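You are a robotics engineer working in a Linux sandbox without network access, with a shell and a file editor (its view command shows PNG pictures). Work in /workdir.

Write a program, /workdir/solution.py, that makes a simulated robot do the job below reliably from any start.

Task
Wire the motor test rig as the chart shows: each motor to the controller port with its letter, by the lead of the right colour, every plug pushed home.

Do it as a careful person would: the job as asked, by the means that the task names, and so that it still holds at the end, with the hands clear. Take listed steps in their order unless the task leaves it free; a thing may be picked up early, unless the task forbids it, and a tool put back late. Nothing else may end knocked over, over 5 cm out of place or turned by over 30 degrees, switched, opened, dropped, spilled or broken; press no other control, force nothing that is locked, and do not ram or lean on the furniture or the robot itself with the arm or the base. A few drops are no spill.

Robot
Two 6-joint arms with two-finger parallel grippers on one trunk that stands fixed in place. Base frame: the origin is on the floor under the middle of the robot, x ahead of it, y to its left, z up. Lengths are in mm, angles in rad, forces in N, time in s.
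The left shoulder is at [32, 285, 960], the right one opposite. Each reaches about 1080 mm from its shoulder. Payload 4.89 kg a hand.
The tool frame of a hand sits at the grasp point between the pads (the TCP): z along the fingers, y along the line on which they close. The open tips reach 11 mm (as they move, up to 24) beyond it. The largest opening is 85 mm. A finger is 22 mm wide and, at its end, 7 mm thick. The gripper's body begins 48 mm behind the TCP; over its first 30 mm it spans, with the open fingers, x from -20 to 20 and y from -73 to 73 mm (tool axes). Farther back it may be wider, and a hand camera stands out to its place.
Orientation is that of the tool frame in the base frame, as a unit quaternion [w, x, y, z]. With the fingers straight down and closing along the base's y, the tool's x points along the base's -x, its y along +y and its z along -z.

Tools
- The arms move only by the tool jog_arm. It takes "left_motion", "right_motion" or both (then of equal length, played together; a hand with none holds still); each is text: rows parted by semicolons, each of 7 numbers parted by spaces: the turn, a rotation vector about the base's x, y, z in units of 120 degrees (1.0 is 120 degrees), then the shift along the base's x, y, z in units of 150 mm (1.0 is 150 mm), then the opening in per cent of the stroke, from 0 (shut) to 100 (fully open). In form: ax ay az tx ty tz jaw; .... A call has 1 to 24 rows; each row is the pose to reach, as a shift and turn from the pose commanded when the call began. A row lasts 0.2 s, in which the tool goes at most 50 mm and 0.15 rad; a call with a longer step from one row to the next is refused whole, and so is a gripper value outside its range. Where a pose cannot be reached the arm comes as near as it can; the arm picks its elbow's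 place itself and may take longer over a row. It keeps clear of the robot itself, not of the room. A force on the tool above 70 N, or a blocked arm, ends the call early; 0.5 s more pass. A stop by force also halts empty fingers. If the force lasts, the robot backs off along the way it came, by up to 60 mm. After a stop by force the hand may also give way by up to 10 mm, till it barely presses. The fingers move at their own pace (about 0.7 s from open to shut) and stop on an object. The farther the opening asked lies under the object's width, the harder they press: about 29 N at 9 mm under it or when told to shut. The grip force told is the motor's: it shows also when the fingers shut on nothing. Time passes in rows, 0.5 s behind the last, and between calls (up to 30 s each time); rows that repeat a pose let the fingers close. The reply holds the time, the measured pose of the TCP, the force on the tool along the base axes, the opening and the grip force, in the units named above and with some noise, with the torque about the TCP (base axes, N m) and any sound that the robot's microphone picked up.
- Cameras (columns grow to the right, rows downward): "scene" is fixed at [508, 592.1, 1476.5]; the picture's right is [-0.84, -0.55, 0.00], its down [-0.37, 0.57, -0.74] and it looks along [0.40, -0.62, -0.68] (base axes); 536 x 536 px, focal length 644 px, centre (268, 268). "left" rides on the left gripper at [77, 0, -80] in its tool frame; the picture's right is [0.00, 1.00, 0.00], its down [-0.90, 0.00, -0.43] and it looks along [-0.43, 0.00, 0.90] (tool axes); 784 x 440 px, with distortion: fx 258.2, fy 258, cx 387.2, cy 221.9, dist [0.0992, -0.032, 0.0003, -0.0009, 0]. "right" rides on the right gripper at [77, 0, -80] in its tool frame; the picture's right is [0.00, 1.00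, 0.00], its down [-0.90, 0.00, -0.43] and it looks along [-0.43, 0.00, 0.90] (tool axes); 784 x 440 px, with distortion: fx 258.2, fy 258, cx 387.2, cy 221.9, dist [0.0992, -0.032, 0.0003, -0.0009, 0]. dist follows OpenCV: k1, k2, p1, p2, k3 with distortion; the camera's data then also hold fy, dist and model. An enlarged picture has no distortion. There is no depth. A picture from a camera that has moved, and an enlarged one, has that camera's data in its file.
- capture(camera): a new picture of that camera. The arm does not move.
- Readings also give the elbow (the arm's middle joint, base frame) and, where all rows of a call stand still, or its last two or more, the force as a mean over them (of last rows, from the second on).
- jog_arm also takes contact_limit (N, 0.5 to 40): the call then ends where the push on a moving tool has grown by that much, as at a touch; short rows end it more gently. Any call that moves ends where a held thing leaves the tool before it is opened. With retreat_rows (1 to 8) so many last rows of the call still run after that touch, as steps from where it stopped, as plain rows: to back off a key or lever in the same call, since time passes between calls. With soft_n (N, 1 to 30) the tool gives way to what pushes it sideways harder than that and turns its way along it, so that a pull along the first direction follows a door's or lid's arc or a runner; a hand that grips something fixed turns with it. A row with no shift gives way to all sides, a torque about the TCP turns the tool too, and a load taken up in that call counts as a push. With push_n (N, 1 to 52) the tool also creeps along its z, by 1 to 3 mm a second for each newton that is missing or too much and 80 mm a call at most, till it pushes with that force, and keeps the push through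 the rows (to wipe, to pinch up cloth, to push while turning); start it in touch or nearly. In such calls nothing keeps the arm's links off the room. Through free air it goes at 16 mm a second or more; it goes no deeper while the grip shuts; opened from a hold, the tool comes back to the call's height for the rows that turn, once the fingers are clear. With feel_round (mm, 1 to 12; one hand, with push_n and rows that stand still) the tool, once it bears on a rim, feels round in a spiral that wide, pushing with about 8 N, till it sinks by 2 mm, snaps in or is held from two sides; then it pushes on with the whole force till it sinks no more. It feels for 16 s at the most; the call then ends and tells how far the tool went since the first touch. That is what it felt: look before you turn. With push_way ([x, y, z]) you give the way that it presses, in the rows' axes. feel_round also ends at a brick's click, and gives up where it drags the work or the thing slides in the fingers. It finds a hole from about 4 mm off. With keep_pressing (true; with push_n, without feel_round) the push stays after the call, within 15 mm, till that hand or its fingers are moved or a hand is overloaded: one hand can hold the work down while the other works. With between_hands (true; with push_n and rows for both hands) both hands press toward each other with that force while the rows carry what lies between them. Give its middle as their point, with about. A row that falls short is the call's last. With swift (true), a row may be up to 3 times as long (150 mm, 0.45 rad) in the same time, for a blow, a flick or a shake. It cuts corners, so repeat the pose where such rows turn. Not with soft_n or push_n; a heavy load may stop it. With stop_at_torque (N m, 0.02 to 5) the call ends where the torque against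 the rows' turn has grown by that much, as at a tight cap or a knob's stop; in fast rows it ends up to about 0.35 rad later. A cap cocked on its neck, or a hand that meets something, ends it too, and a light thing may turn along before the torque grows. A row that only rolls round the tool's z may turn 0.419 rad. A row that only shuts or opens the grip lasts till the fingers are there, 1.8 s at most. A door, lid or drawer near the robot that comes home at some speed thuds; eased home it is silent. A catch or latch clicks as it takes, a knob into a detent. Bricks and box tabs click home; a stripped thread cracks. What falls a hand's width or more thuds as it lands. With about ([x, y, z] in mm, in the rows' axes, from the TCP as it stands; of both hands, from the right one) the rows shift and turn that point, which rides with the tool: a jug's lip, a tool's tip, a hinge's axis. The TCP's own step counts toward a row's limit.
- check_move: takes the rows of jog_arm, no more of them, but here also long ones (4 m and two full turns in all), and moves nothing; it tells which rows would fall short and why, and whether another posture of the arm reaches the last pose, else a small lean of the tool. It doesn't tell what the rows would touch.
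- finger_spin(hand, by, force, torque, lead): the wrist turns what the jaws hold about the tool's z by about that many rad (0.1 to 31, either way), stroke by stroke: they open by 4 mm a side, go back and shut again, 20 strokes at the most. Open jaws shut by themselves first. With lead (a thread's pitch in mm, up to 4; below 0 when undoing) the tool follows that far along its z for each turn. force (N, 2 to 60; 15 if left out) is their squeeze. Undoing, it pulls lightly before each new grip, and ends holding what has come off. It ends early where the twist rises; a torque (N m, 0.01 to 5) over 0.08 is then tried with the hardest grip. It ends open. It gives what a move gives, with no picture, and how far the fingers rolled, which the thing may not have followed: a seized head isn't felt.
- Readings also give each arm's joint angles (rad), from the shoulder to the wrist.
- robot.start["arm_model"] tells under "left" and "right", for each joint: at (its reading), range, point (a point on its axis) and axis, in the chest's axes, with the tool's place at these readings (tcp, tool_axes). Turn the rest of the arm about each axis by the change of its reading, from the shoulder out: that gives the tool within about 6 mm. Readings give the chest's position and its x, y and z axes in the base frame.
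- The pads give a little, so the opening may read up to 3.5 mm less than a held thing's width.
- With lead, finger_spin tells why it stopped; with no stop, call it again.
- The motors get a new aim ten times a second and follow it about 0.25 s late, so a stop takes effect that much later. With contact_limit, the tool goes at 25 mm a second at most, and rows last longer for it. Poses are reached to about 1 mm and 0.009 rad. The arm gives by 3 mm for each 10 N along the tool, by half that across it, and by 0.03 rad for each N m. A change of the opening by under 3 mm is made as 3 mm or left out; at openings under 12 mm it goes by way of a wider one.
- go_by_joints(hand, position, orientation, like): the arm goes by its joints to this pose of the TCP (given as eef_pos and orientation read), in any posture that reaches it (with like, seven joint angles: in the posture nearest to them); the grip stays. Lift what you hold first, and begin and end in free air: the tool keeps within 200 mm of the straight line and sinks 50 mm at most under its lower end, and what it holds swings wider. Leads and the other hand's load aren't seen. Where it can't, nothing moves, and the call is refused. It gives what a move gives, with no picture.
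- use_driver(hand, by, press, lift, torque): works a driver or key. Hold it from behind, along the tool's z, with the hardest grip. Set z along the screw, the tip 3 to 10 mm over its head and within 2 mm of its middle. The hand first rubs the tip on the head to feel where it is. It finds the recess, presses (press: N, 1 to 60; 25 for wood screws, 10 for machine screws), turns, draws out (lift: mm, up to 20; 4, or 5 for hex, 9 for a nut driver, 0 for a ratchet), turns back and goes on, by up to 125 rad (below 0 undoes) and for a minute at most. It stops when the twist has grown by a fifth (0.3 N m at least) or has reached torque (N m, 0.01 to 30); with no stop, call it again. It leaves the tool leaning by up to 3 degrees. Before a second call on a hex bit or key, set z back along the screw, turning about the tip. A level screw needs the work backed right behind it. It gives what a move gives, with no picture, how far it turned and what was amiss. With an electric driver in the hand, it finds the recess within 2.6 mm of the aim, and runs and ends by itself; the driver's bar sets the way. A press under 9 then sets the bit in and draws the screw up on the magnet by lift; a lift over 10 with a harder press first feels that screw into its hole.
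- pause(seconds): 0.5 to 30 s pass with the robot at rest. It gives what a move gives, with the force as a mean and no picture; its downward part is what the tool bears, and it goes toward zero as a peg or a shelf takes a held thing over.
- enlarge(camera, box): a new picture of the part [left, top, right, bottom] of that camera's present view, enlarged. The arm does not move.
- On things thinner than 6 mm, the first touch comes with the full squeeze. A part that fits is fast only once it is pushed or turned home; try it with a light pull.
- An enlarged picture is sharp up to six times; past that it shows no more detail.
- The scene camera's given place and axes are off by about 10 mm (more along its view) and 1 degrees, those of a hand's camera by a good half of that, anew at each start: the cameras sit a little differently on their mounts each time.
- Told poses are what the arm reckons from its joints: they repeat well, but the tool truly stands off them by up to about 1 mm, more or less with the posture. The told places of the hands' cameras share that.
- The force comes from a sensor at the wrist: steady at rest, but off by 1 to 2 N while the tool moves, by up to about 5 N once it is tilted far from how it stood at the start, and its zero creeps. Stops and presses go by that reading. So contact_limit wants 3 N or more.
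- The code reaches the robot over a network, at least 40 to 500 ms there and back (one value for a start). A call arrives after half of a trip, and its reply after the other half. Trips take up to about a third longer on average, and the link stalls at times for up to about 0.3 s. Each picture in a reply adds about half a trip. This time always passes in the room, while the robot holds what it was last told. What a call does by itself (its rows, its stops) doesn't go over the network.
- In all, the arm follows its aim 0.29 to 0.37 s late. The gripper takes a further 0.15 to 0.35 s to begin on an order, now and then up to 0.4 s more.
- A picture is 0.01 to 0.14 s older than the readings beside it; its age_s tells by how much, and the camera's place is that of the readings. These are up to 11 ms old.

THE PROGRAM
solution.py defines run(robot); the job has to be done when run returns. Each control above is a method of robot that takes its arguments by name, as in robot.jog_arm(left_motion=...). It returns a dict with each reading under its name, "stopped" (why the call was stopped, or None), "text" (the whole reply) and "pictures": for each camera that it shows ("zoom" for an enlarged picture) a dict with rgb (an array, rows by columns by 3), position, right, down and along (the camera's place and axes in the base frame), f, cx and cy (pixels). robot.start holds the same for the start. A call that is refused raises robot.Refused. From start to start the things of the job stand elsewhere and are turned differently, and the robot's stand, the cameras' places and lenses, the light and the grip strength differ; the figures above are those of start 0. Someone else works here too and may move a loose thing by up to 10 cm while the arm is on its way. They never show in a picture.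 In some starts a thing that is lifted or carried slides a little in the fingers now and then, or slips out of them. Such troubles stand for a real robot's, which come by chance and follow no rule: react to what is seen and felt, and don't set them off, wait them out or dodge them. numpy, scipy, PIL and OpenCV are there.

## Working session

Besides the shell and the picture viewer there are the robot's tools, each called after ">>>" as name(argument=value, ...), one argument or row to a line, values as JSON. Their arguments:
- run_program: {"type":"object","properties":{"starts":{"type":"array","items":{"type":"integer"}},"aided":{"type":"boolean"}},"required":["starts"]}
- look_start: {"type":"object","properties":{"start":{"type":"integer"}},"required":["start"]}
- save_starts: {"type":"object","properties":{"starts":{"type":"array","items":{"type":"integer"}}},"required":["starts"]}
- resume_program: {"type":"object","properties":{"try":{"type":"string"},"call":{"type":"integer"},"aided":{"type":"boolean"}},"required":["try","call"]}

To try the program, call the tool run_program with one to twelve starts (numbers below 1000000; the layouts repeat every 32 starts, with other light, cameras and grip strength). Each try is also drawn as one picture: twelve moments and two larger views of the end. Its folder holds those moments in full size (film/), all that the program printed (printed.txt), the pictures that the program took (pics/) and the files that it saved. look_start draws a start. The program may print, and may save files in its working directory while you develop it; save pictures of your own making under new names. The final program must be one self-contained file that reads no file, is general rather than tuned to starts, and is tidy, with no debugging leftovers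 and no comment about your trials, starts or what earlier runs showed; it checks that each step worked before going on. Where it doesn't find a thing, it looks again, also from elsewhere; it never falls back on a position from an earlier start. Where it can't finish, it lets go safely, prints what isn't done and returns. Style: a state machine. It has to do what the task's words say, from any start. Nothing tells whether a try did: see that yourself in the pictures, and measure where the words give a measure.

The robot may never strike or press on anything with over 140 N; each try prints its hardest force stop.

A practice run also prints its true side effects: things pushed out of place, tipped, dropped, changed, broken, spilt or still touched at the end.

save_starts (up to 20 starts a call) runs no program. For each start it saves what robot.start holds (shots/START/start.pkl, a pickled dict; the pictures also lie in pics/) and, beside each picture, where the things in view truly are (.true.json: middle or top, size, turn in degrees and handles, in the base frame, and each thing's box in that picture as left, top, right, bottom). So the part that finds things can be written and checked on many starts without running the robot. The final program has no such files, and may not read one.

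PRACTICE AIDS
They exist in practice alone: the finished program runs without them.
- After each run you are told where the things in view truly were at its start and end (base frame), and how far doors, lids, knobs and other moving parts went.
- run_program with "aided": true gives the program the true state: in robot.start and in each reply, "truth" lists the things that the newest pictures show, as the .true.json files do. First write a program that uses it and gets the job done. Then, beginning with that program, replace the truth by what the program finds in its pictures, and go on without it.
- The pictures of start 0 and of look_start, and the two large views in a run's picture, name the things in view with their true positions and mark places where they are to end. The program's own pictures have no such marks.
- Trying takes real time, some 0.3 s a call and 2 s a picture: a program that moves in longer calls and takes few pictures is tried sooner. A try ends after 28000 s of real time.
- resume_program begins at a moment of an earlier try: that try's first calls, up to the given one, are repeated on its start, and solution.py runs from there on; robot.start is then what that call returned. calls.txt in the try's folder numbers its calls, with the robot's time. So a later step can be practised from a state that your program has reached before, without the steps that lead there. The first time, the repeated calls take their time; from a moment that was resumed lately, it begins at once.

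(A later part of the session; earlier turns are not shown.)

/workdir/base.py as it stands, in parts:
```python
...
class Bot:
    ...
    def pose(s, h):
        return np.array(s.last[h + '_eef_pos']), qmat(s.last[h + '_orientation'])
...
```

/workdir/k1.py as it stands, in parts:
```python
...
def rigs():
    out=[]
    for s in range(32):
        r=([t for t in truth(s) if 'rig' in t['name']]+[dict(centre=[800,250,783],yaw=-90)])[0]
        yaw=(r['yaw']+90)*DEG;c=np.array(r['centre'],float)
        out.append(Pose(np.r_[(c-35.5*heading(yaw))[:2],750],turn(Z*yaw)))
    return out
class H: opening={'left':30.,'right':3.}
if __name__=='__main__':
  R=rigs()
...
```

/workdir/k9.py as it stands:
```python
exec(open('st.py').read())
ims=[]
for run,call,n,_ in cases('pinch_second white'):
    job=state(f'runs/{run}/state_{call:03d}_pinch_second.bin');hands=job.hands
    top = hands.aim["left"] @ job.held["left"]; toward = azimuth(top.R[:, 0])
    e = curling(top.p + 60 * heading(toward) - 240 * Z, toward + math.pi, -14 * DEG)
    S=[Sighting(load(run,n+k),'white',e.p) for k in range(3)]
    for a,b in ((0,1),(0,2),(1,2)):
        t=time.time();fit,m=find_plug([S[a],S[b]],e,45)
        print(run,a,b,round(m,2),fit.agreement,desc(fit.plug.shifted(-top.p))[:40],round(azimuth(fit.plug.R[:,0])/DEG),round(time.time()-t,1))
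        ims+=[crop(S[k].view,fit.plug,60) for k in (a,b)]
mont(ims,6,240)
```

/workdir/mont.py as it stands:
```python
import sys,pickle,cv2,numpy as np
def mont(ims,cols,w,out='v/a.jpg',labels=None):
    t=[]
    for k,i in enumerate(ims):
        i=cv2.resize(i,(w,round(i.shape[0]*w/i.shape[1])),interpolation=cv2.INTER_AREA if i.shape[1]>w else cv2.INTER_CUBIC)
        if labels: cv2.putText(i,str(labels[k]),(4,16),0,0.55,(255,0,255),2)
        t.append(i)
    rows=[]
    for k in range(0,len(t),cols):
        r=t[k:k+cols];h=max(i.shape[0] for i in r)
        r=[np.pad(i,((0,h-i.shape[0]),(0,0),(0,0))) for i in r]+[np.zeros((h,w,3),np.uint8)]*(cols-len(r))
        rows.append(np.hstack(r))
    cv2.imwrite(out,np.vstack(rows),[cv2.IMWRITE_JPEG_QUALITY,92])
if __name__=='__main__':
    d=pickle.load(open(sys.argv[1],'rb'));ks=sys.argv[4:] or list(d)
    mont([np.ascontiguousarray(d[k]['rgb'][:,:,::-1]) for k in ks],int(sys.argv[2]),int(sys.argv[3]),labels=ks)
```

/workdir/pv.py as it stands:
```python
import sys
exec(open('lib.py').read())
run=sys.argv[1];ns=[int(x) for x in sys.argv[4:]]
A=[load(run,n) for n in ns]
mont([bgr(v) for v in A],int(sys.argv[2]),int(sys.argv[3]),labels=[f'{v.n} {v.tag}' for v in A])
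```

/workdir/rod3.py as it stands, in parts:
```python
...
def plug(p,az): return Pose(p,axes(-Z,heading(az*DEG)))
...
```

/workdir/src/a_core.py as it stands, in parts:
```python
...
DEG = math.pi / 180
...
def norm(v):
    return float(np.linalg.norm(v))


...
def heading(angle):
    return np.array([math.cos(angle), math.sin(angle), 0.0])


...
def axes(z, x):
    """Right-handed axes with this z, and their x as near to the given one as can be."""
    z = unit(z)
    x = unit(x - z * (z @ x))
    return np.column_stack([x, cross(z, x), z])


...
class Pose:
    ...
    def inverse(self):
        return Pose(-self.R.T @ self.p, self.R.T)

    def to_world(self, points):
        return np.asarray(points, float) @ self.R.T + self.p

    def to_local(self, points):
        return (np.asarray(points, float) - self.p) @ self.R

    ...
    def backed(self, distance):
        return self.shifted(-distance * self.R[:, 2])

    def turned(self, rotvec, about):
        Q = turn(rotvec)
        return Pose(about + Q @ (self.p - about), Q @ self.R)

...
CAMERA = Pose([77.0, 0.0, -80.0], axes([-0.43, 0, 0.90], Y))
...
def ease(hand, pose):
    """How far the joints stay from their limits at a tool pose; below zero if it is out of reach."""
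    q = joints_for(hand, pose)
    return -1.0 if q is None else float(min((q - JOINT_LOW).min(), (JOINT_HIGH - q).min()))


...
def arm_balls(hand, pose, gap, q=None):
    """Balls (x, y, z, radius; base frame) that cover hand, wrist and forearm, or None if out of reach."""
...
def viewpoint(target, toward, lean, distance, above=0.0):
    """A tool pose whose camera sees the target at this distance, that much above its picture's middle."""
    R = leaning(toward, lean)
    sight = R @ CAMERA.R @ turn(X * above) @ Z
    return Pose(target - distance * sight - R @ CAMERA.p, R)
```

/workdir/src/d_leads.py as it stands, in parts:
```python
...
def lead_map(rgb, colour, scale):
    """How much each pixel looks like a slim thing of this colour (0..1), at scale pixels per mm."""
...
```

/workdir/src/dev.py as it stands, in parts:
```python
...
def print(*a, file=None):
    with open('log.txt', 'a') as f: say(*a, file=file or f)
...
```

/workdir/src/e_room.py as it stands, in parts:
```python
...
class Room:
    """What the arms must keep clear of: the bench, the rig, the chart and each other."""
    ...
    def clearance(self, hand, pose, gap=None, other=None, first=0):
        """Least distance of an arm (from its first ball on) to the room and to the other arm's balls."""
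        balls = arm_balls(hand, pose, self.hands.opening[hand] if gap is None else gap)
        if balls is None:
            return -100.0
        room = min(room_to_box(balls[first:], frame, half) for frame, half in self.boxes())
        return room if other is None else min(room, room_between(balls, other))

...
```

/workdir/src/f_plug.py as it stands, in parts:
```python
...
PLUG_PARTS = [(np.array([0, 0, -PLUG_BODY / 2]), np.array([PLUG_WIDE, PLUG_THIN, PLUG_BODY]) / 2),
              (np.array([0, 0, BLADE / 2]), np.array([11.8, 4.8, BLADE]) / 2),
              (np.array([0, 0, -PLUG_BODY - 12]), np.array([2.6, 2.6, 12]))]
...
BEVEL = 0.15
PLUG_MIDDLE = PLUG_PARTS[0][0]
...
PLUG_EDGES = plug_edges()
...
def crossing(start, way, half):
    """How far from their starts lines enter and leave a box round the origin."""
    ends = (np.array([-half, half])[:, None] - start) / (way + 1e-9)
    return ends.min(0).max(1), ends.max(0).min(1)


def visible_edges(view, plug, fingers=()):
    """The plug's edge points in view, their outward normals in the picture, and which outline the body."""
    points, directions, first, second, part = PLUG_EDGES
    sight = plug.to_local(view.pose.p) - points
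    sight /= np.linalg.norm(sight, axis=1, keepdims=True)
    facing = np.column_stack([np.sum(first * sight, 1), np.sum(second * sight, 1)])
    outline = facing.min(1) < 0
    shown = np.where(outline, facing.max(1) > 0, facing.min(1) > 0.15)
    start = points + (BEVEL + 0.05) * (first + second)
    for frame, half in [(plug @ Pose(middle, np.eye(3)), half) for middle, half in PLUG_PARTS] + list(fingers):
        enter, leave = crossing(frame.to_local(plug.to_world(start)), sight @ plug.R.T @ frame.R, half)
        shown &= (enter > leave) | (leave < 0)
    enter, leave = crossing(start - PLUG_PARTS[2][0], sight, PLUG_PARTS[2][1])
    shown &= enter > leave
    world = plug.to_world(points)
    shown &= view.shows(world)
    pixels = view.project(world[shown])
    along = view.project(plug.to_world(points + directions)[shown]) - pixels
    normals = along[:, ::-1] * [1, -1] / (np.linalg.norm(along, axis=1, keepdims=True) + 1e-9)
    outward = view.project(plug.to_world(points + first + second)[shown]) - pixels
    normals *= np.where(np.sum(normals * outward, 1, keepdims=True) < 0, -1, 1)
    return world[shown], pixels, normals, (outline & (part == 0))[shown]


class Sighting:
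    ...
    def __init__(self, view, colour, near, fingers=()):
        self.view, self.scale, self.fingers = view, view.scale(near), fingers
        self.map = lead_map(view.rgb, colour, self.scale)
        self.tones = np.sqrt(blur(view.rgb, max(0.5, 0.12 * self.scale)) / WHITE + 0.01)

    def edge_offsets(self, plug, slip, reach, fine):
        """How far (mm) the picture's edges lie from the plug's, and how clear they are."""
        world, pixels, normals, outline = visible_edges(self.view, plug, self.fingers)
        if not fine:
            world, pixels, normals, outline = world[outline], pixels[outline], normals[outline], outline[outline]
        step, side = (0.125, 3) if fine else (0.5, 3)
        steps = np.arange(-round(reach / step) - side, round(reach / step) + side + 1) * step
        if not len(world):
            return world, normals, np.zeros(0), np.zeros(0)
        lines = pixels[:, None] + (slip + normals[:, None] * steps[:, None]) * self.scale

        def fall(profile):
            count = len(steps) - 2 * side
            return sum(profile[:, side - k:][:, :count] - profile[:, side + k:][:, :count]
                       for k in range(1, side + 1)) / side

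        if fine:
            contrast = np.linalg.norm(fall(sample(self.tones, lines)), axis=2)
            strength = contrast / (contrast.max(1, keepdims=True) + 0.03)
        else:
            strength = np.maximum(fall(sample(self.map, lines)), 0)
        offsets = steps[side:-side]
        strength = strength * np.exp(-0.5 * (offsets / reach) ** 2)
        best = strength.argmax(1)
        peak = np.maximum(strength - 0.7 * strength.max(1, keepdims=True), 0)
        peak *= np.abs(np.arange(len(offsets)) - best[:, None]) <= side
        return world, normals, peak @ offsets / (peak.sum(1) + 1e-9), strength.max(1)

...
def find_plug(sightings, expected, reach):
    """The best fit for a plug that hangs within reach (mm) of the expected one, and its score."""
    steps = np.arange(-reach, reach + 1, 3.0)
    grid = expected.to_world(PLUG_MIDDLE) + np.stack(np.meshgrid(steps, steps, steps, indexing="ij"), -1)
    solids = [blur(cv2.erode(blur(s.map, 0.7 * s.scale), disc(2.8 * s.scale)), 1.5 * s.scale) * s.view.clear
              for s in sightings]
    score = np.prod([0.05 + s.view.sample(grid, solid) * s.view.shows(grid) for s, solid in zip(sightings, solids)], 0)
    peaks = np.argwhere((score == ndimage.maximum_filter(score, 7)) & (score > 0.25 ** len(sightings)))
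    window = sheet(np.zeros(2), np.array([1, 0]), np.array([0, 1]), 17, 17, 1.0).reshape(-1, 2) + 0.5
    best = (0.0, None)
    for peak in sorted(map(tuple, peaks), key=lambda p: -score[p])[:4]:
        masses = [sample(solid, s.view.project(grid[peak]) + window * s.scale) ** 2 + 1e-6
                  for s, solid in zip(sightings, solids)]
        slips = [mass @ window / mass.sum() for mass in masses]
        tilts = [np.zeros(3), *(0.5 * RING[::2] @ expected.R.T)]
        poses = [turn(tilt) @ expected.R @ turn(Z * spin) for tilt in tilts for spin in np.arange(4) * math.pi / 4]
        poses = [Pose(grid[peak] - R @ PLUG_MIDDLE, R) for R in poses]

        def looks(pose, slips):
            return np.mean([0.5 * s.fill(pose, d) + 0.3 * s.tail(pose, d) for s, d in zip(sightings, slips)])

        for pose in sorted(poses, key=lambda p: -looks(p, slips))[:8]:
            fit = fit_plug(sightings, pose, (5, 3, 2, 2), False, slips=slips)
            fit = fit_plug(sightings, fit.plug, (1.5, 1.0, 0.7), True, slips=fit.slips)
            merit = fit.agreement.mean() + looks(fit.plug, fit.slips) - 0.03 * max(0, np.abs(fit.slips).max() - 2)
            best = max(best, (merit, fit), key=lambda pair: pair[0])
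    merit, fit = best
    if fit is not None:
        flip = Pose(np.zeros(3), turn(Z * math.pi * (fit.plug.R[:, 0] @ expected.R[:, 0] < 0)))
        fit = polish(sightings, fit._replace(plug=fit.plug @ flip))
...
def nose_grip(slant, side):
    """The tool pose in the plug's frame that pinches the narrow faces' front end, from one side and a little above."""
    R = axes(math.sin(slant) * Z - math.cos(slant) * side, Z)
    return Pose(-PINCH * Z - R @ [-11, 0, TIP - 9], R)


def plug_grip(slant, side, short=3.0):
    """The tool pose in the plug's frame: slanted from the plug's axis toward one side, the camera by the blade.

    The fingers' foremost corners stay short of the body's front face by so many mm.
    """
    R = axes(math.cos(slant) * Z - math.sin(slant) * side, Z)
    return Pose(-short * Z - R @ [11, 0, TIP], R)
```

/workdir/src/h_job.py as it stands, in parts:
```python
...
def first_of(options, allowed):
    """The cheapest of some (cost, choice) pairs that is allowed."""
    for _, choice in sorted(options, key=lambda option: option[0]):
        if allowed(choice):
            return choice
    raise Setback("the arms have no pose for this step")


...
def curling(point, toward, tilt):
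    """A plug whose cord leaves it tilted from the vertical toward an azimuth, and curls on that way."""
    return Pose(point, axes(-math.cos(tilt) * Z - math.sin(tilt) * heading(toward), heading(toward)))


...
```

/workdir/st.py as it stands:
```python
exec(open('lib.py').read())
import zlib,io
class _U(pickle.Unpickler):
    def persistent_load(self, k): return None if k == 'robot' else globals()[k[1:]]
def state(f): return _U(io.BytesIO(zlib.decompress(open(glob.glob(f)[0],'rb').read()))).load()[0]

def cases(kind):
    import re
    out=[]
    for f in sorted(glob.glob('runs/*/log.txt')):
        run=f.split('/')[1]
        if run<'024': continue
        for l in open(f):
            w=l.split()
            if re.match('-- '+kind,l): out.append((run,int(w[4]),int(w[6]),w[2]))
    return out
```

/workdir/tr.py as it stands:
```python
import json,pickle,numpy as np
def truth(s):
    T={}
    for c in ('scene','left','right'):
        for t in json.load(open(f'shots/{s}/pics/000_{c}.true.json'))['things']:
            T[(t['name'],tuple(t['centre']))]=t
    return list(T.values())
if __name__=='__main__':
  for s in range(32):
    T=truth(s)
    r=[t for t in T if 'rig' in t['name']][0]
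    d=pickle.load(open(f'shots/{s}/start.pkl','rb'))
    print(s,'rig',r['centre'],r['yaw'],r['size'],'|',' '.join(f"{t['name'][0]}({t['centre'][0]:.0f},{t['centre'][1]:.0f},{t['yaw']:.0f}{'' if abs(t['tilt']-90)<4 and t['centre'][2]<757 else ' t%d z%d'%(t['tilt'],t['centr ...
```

View /workdir/v/a.jpg

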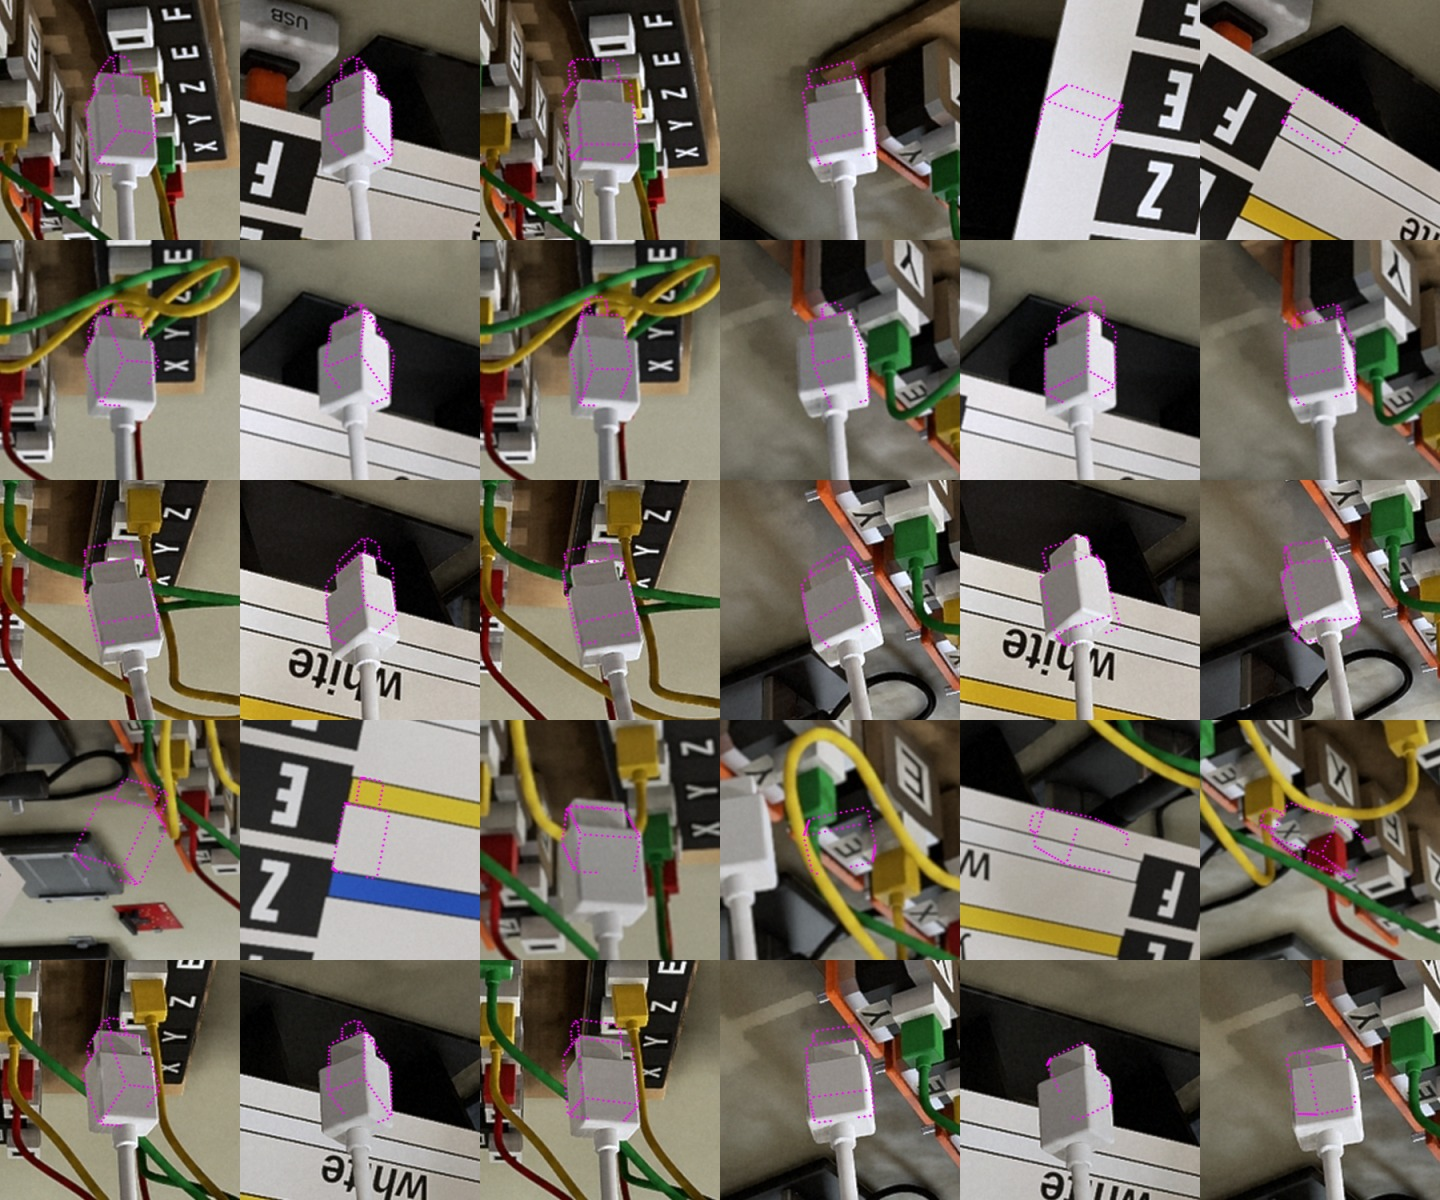

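```bash
cd /workdir && python - <<'E'
p='src/f_plug.py';t=open(p).read()
old=t[t.index("def visible_edges"):t.index("    world = plug.to_world(points)\n")]
new='''def visible_edges(view, plug, fingers=(), with_blade=False):
    """The plug's edge points in view, their outward normals in the picture, and which are on its outline."""
    points, directions, first, second, part = PLUG_EDGES
    sight = plug.to_local(view.pose.p) - points
    sight /= np.linalg.norm(sight, axis=1, keepdims=True)
    facing = np.column_stack([np.sum(first * sight, 1), np.sum(second * sight, 1)])
    outline = facing.min(1) < 0
    shown = np.where(outline, facing.max(1) > 0, facing.min(1) > 0.15)
    start = points + (BEVEL + 0.05) * (first + second)
    for frame, half in fingers:
        enter, leave = crossing(frame.to_local(plug.to_world(start)), sight @ plug.R.T @ frame.R, half)
        shown &= (enter > leave) | (leave < 0)
    for n, (middle, half) in enumerate(PLUG_PARTS):
        enter, leave = crossing(start - middle, sight, half)
        shown &= (enter > leave) | (leave < 0) & (n < 2)
        outline &= (enter > leave) | (part == n) if with_blade else part == 0
'''
t=t.replace(old,new).replace("(outline & (part == 0))[shown]","outline[shown]")
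t=t.replace("""        self.map = lead_map(view.rgb, colour, self.scale)
""","""        self.map, self.with_blade = lead_map(view.rgb, colour, self.scale), colour == "white"
""")
t=t.replace("visible_edges(self.view, plug, self.fingers)","visible_edges(self.view, plug, self.fingers, self.with_blade)")
t=t.replace("""    peaks = np.argwhere((score == ndimage.maximum_filter(score, 7)) & (score > 0.25 ** len(sightings)))
""","""    peaks = np.argwhere((score == ndimage.maximum_filter(score, 7)) & (score > 0.25 ** len(sightings)))
    score *= 1 - 0.25 * np.linalg.norm(grid - expected.to_world(PLUG_MIDDLE), axis=-1) / reach
""").replace("key=lambda p: -score[p])[:4]","key=lambda p: -score[p])[:6]")
t=t.replace("""        poses = [Pose(grid[peak] - R @ PLUG_MIDDLE, R) for R in poses]
""","""        poses = [Pose(grid[peak] - R @ (PLUG_MIDDLE + d * Z), R) for R in poses for d in (0, 3)]
""").replace("key=lambda p: -looks(p, slips))[:8]","key=lambda p: -looks(p, slips))[:10]")
open(p,'w').write(t)
E
python k9.py
```

```text
024_start13 0 1 0.86 [0.37 0.48] p=[ -63.34  -19.1  -213.2 ] tilt=12.3 no -71 1.1
024_start13 0 2 1.31 [0.7  0.74] p=[ -59.45   24.06 -231.09] tilt=2.6 nos -19 1.1
024_start13 1 2 1.25 [0.69 0.73] p=[ -58.76   25.14 -232.2 ] tilt=1.4 nos -16 1.1
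024_start2 0 1 0.77 [0.67 0.42] p=[ -62.47  -16.62 -242.25] tilt=22.4 no -94 1.1
024_start2 0 2 1.18 [0.71 0.69] p=[ -58.91   24.84 -230.56] tilt=3.1 nos -18 1.1
024_start2 1 2 1.1 [0.74 0.66] p=[ -59.26   24.59 -230.99] tilt=2.2 nos -15 1.1
025_start18 0 1 0.8 [0.58 0.42] p=[ -13.65   57.19 -257.7 ] tilt=27.2 no -100 1.1
025_start18 0 2 0.88 [0.36 0.61] p=[ -58.     28.91 -231.66] tilt=15.1 no -5 1.1
025_start18 1 2 0.99 [0.74 0.73] p=[ -57.63   28.98 -228.43] tilt=9.9 nos -6 1.1
025_start29 0 1 0.79 [0.45 0.56] p=[ -18.45   -7.72 -251.88] tilt=62.9 no -65 1.1
025_start29 0 2 1.24 [0.7  0.65] p=[ -57.06   26.96 -229.22] tilt=5.6 nos -29 1.2
025_start29 1 2 0.72 [0.34 0.56] p=[ -83.07   67.28 -212.84] tilt=54.0 no -92 1.2
025_start6 0 1 1.09 [0.68 0.7 ] p=[ -59.03   24.53 -228.76] tilt=3.6 nos -21 1.2
025_start6 0 2 1.36 [0.74 0.7 ] p=[ -58.79   25.3  -229.23] tilt=5.0 nos -27 1.2
025_start6 1 2 1.1 [0.65 0.44] p=[ -48.93   32.74 -236.63] tilt=54.8 no 70 1.1
```

```bash
cd /workdir && cat > k10.py <<'E'
exec(open('k1.py').read().split("if __name__")[0].replace("lib.py","st.py"))
R=rigs()
held=plug_grip(36*DEG,Y).inverse()
def hang(rig):
    aside = min(rig.p[1] - 280, 10)
    options = [(abs(tilt - 50) + 0.3 * abs(x - 50) + 0.1 * abs(y - aside),
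                    curling([rig.p[0] + x, y, rig.p[2] + 430], 150 * DEG, tilt * DEG) @ held.inverse())
                   for tilt in (50, 58, 66) for x in (50, 35, 20) for y in (aside, aside + 30)]
    return first_of(options, lambda pose: ease("left", pose) > 0.2)
if __name__=='__main__':
  H.opening={'left':15.,'right':60.}
  print('tool z',hang(R[0]).R.T)
  for az in (-30,-10,10,30,50,70,90,110,125):
    row=[]
    for lean in (12,18,24,30):
        ok=0;bg=[]
        for rig in R:
            room=Room(H,rig);room.chart=Pose(rig.p+[280,-80,200],axes(X,-Y))
            L=hang(rig);B=(L@held).p+[-62,22,-222]
            cord = np.array([[*(B + Z * h), 25 + 0.2 * h] for h in np.arange(0, 230, 30)])
            pose=viewpoint(B,az*DEG,lean*DEG,300,8*DEG)
            ok+=ease('right',pose)>.06 and room.clearance('right',pose,other=np.vstack([arm_balls('left',L,15.),cord]))>25
            c=(pose@CAMERA).p;bg.append(rig.to_local(c+(B-c)*(c[2]-750)/(c[2]-B[2])))
        bg=np.array(bg);row.append(f'{ok:2d} x{bg[:,0].min():4.0f}..{bg[:,0].max():4.0f} y{bg[:,1].min():4.0f}..{bg[:,1].max():4.0f}')
    print(f'{az:4d}',' | '.join(row))
  for spin in range(-90,91,15):
    ok=0;ok2=0
    for rig in R:
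        L=hang(rig);B=(L@held).p+[-62,22,-222]
        ok+=ease('left',L.turned(Z*spin*DEG,B))>.1; ok2+=ease('left',L.turned(Z*spin*DEG,(L@held).p))>.1
    print(spin,ok,ok2,end=' | ')
  print()
  for az in range(-90,91,15):
    row=[]
    for tilt,td in ((0,0),(35,90),(35,-90),(35,0),(35,180)):
      ok=0
      for rig in R:
        room=Room(H,rig);room.chart=Pose(rig.p+[280,-80,200],axes(X,-Y))
        L=hang(rig);B=(L@held).p+[-62,22,-230];other=arm_balls('left',L,15.)
        plug=Pose(B,axes(-Z,heading(az*DEG))).turned(heading((az+td)*DEG)*tilt*DEG,B)
        ok+=any(all(ease('right',p)>.05 and room.clearance('right',p,35,other)>0 for p in (plug@g,(plug@g).backed(50))) for g in [nose_grip(s*DEG,side) for s in (12,17,22) for side in (Y,-Y)])
      row.append(ok)
    print('wide',az,row)
E
python k10.py
```

```text
tool z [[ 0.79  0.48 -0.38]
 [ 0.56 -0.32  0.77]
 [ 0.24 -0.82 -0.52]]
 -30  0 x -14.. 174 y-389..-280 |  0 x   8.. 204 y-409..-287 | 31 x  33.. 238 y-434..-296 | 32 x  63.. 280 y-463..-306
 -10  0 x  11.. 177 y-354..-239 |  0 x  38.. 207 y-366..-236 | 32 x  70.. 243 y-380..-232 | 32 x 109.. 286 y-397..-228
  10  0 x  22.. 166 y-314..-200 |  0 x  52.. 193 y-316..-186 | 32 x  88.. 225 y-318..-171 | 32 x 131.. 264 y-320..-152
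  30  0 x  19.. 141 y-274..-167 |  0 x  49.. 163 y-265..-144 | 32 x  83.. 188 y-254..-119 | 32 x 125.. 217 y-242.. -88
  50  0 x   2.. 108 y-237..-144 |  0 x  28.. 120 y-219..-116 | 32 x  57.. 135 y-197.. -83 | 32 x  93.. 152 y-171.. -44
  70  0 x -26..  68 y-209..-134 |  0 x  -8..  70 y-184..-103 | 32 x  13..  72 y-154.. -67 | 32 x  38..  75 y-118.. -25
  90  0 x -63..  27 y-193..-135 |  0 x -54..  19 y-163..-105 | 31 x -45..   9 y-129.. -70 | 32 x -33..  -3 y -87.. -28
 110  0 x-104.. -10 y-191..-133 |  0 x-106.. -28 y-162..-103 | 15 x-108.. -49 y-129.. -67 | 18 x-111.. -74 y -90.. -25
 125  0 x-134.. -32 y-206..-141 |  0 x-144.. -56 y-182..-113 |  5 x-155.. -84 y-154.. -80 |  5 x-169..-117 y-121.. -41
-90 0 0 | -75 0 0 | -60 0 0 | -45 0 0 | -30 8 6 | -15 29 27 | 0 32 32 | 15 32 32 | 30 32 32 | 45 32 32 | 60 32 32 | 75 32 32 | 90 32 30 | 
wide -90 [32, 32, 32, 11, 32]
wide -75 [32, 32, 32, 11, 32]
wide -60 [32, 32, 32, 2, 32]
wide -45 [32, 32, 32, 0, 32]
wide -30 [32, 32, 32, 0, 32]
wide -15 [32, 32, 32, 0, 32]
wide 0 [32, 32, 32, 4, 32]
wide 15 [32, 23, 32, 7, 32]
wide 30 [17, 5, 18, 3, 26]
wide 45 [3, 0, 5, 0, 13]
wide 60 [0, 0, 16, 32, 5]
wide 75 [31, 0, 32, 32, 0]
wide 90 [32, 32, 32, 32, 11]
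```

```bash
cd /workdir && awk '/-- pick_cord yellow/,/-- take_second yellow/' runs/024_start2/log.txt | sed -E 's/([0-9]\.[0-9]{2})[0-9]+/\1/g; s/ +/ /g' | cut -c1-190; for s in 2 5 13 20; do grep -o "finger_force[^,]*" runs/024_start$s/calls.txt | head -1; done; head -c 600 runs/024_start2/calls.txt; python pv.py 024_start2 4 470 32 33 34 35 36 37 38 39 40 41 42 43
```

```text
-- pick_cord yellow call 103 pic 33 t 184.0
touch 2.37 -0.57 lean 0.0 [0.5 0.3 0.6]
gap 3.1 [0.4 0.2 0.5]
-- lift_lead yellow call 110 pic 34 t 194.3
-- take_first yellow call 111 pic 34 t 198.1
plug fit 0.0 None
plug fit 1.55 (array([0.83, 0.86]), array([-0.11, 0.01, 0.18, -0.03]))
A p=[ -0.3 -21.46 -202.51] tilt=33.4 nose=[-0.22 -0.51 -0.83] wide_az=-103.5
close fit [0.81 0.87 0.87] [-0.68 0.32 0.21] [-0. -0.39 -0.31] [-0.09 0.27 0.55 0.18 -0.03 -0.59] p=[ 682.84 -101.14 896.12] tilt=33.3 nose=[-0.21 -0.51 -0.84] wide_az=-104.1 0.94
force [ 1.3 -0.5 -1.4] [-0.61 0.1 -0.71]
gap 15.3
held [0.73] [ 0.4 -0.26 1.02] [-0. 0.01 0.04]
-- let_hang yellow call 124 pic 39 t 218.2
-- pinch_second yellow call 128 pic 39 t 228.5
plug fit 1.40 (array([0.65, 0.79]), array([-0.18, 0.41, -0.13, -0.45]))
B p=[ -51.6 -15.99 -280.1 ] tilt=15.7 nose=[ 0.01 -0.27 -0.96] wide_az=-69.9 149.99
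close fit [0.63 0.79 0.63] [ 0.42 -0.12 -0.56] [ 0.35 -0.29 0.08] [ 0.21 0.96 0.16 -0.12 -0.65 -1.02] p=[667.64 -79.46 897.77] tilt=15.4 nose=[ 0.02 -0.26 -0.96] wide_az=-69.9 0.68
force [ 1.4 -0.8 1.4] [-0.08 -0.28 0.11]
gap 15.0
held [0.72] [1.59 0.5 1.92] [ 0.01 -0.12 -0.06]
-- plug_motor yellow call 138 pic 43 t 246.6
rig [-0.46 -0.37 0. ] 0.22 [3 4 8]
True
held [0.59] [ 0.51 -1.06 1.07] [ 0.02 -0.12 0.08]
before [ 1.2 -0.4 -0.9]
pushed [ 0.97 0.53 -2.63] [-2.4 -1.6 2.6] ['the left tool went since the first touch: [1.0, 1.0, -9.1]', 'heard: snap', 'stopped in row 3 (left hand): it sank and bears again, or is held fro
backed False [ 1.1 -0.3 -1.7]
-- take_second yellow call 149 pic 46 t 269.1
1 2.0 s jog_arm
2 2.1 s enlarge
3 4.2 s jog_arm
4 4.3 s enlarge
5 7.4 s jog_arm
6 7.5 s enlarge
7 12.0 s jog_arm
8 12.1 s enlarge
9 14.7 s jog_arm
10 14.8 s enlarge
11 18.9 s jog_arm
12 19.0 s enlarge
13 21.7 s jog_arm
14 25.2 s jog_arm
15 25.3 s enlarge
16 27.8 s jog_arm
17 27.9 s enlarge
18 31.2 s jog_arm
19 34.6 s jog_arm
20 34.7 s enlarge
21 37.2 s jog_arm
22 40.2 s jog_arm
23 40.3 s enlarge
24 42.9 s jog_arm
25 43.0 s enlarge
26 45.7 s jog_arm
27 45.8 s enlarge
28 47.2 s jog_arm
29 48.7 s jog_arm
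30 49.6 s jog_arm
31 51.4 s jog_arm
32 53.0 s jog_arm
33 57.3 s jog_arm
34 60.7 s jog_arm
35 
```

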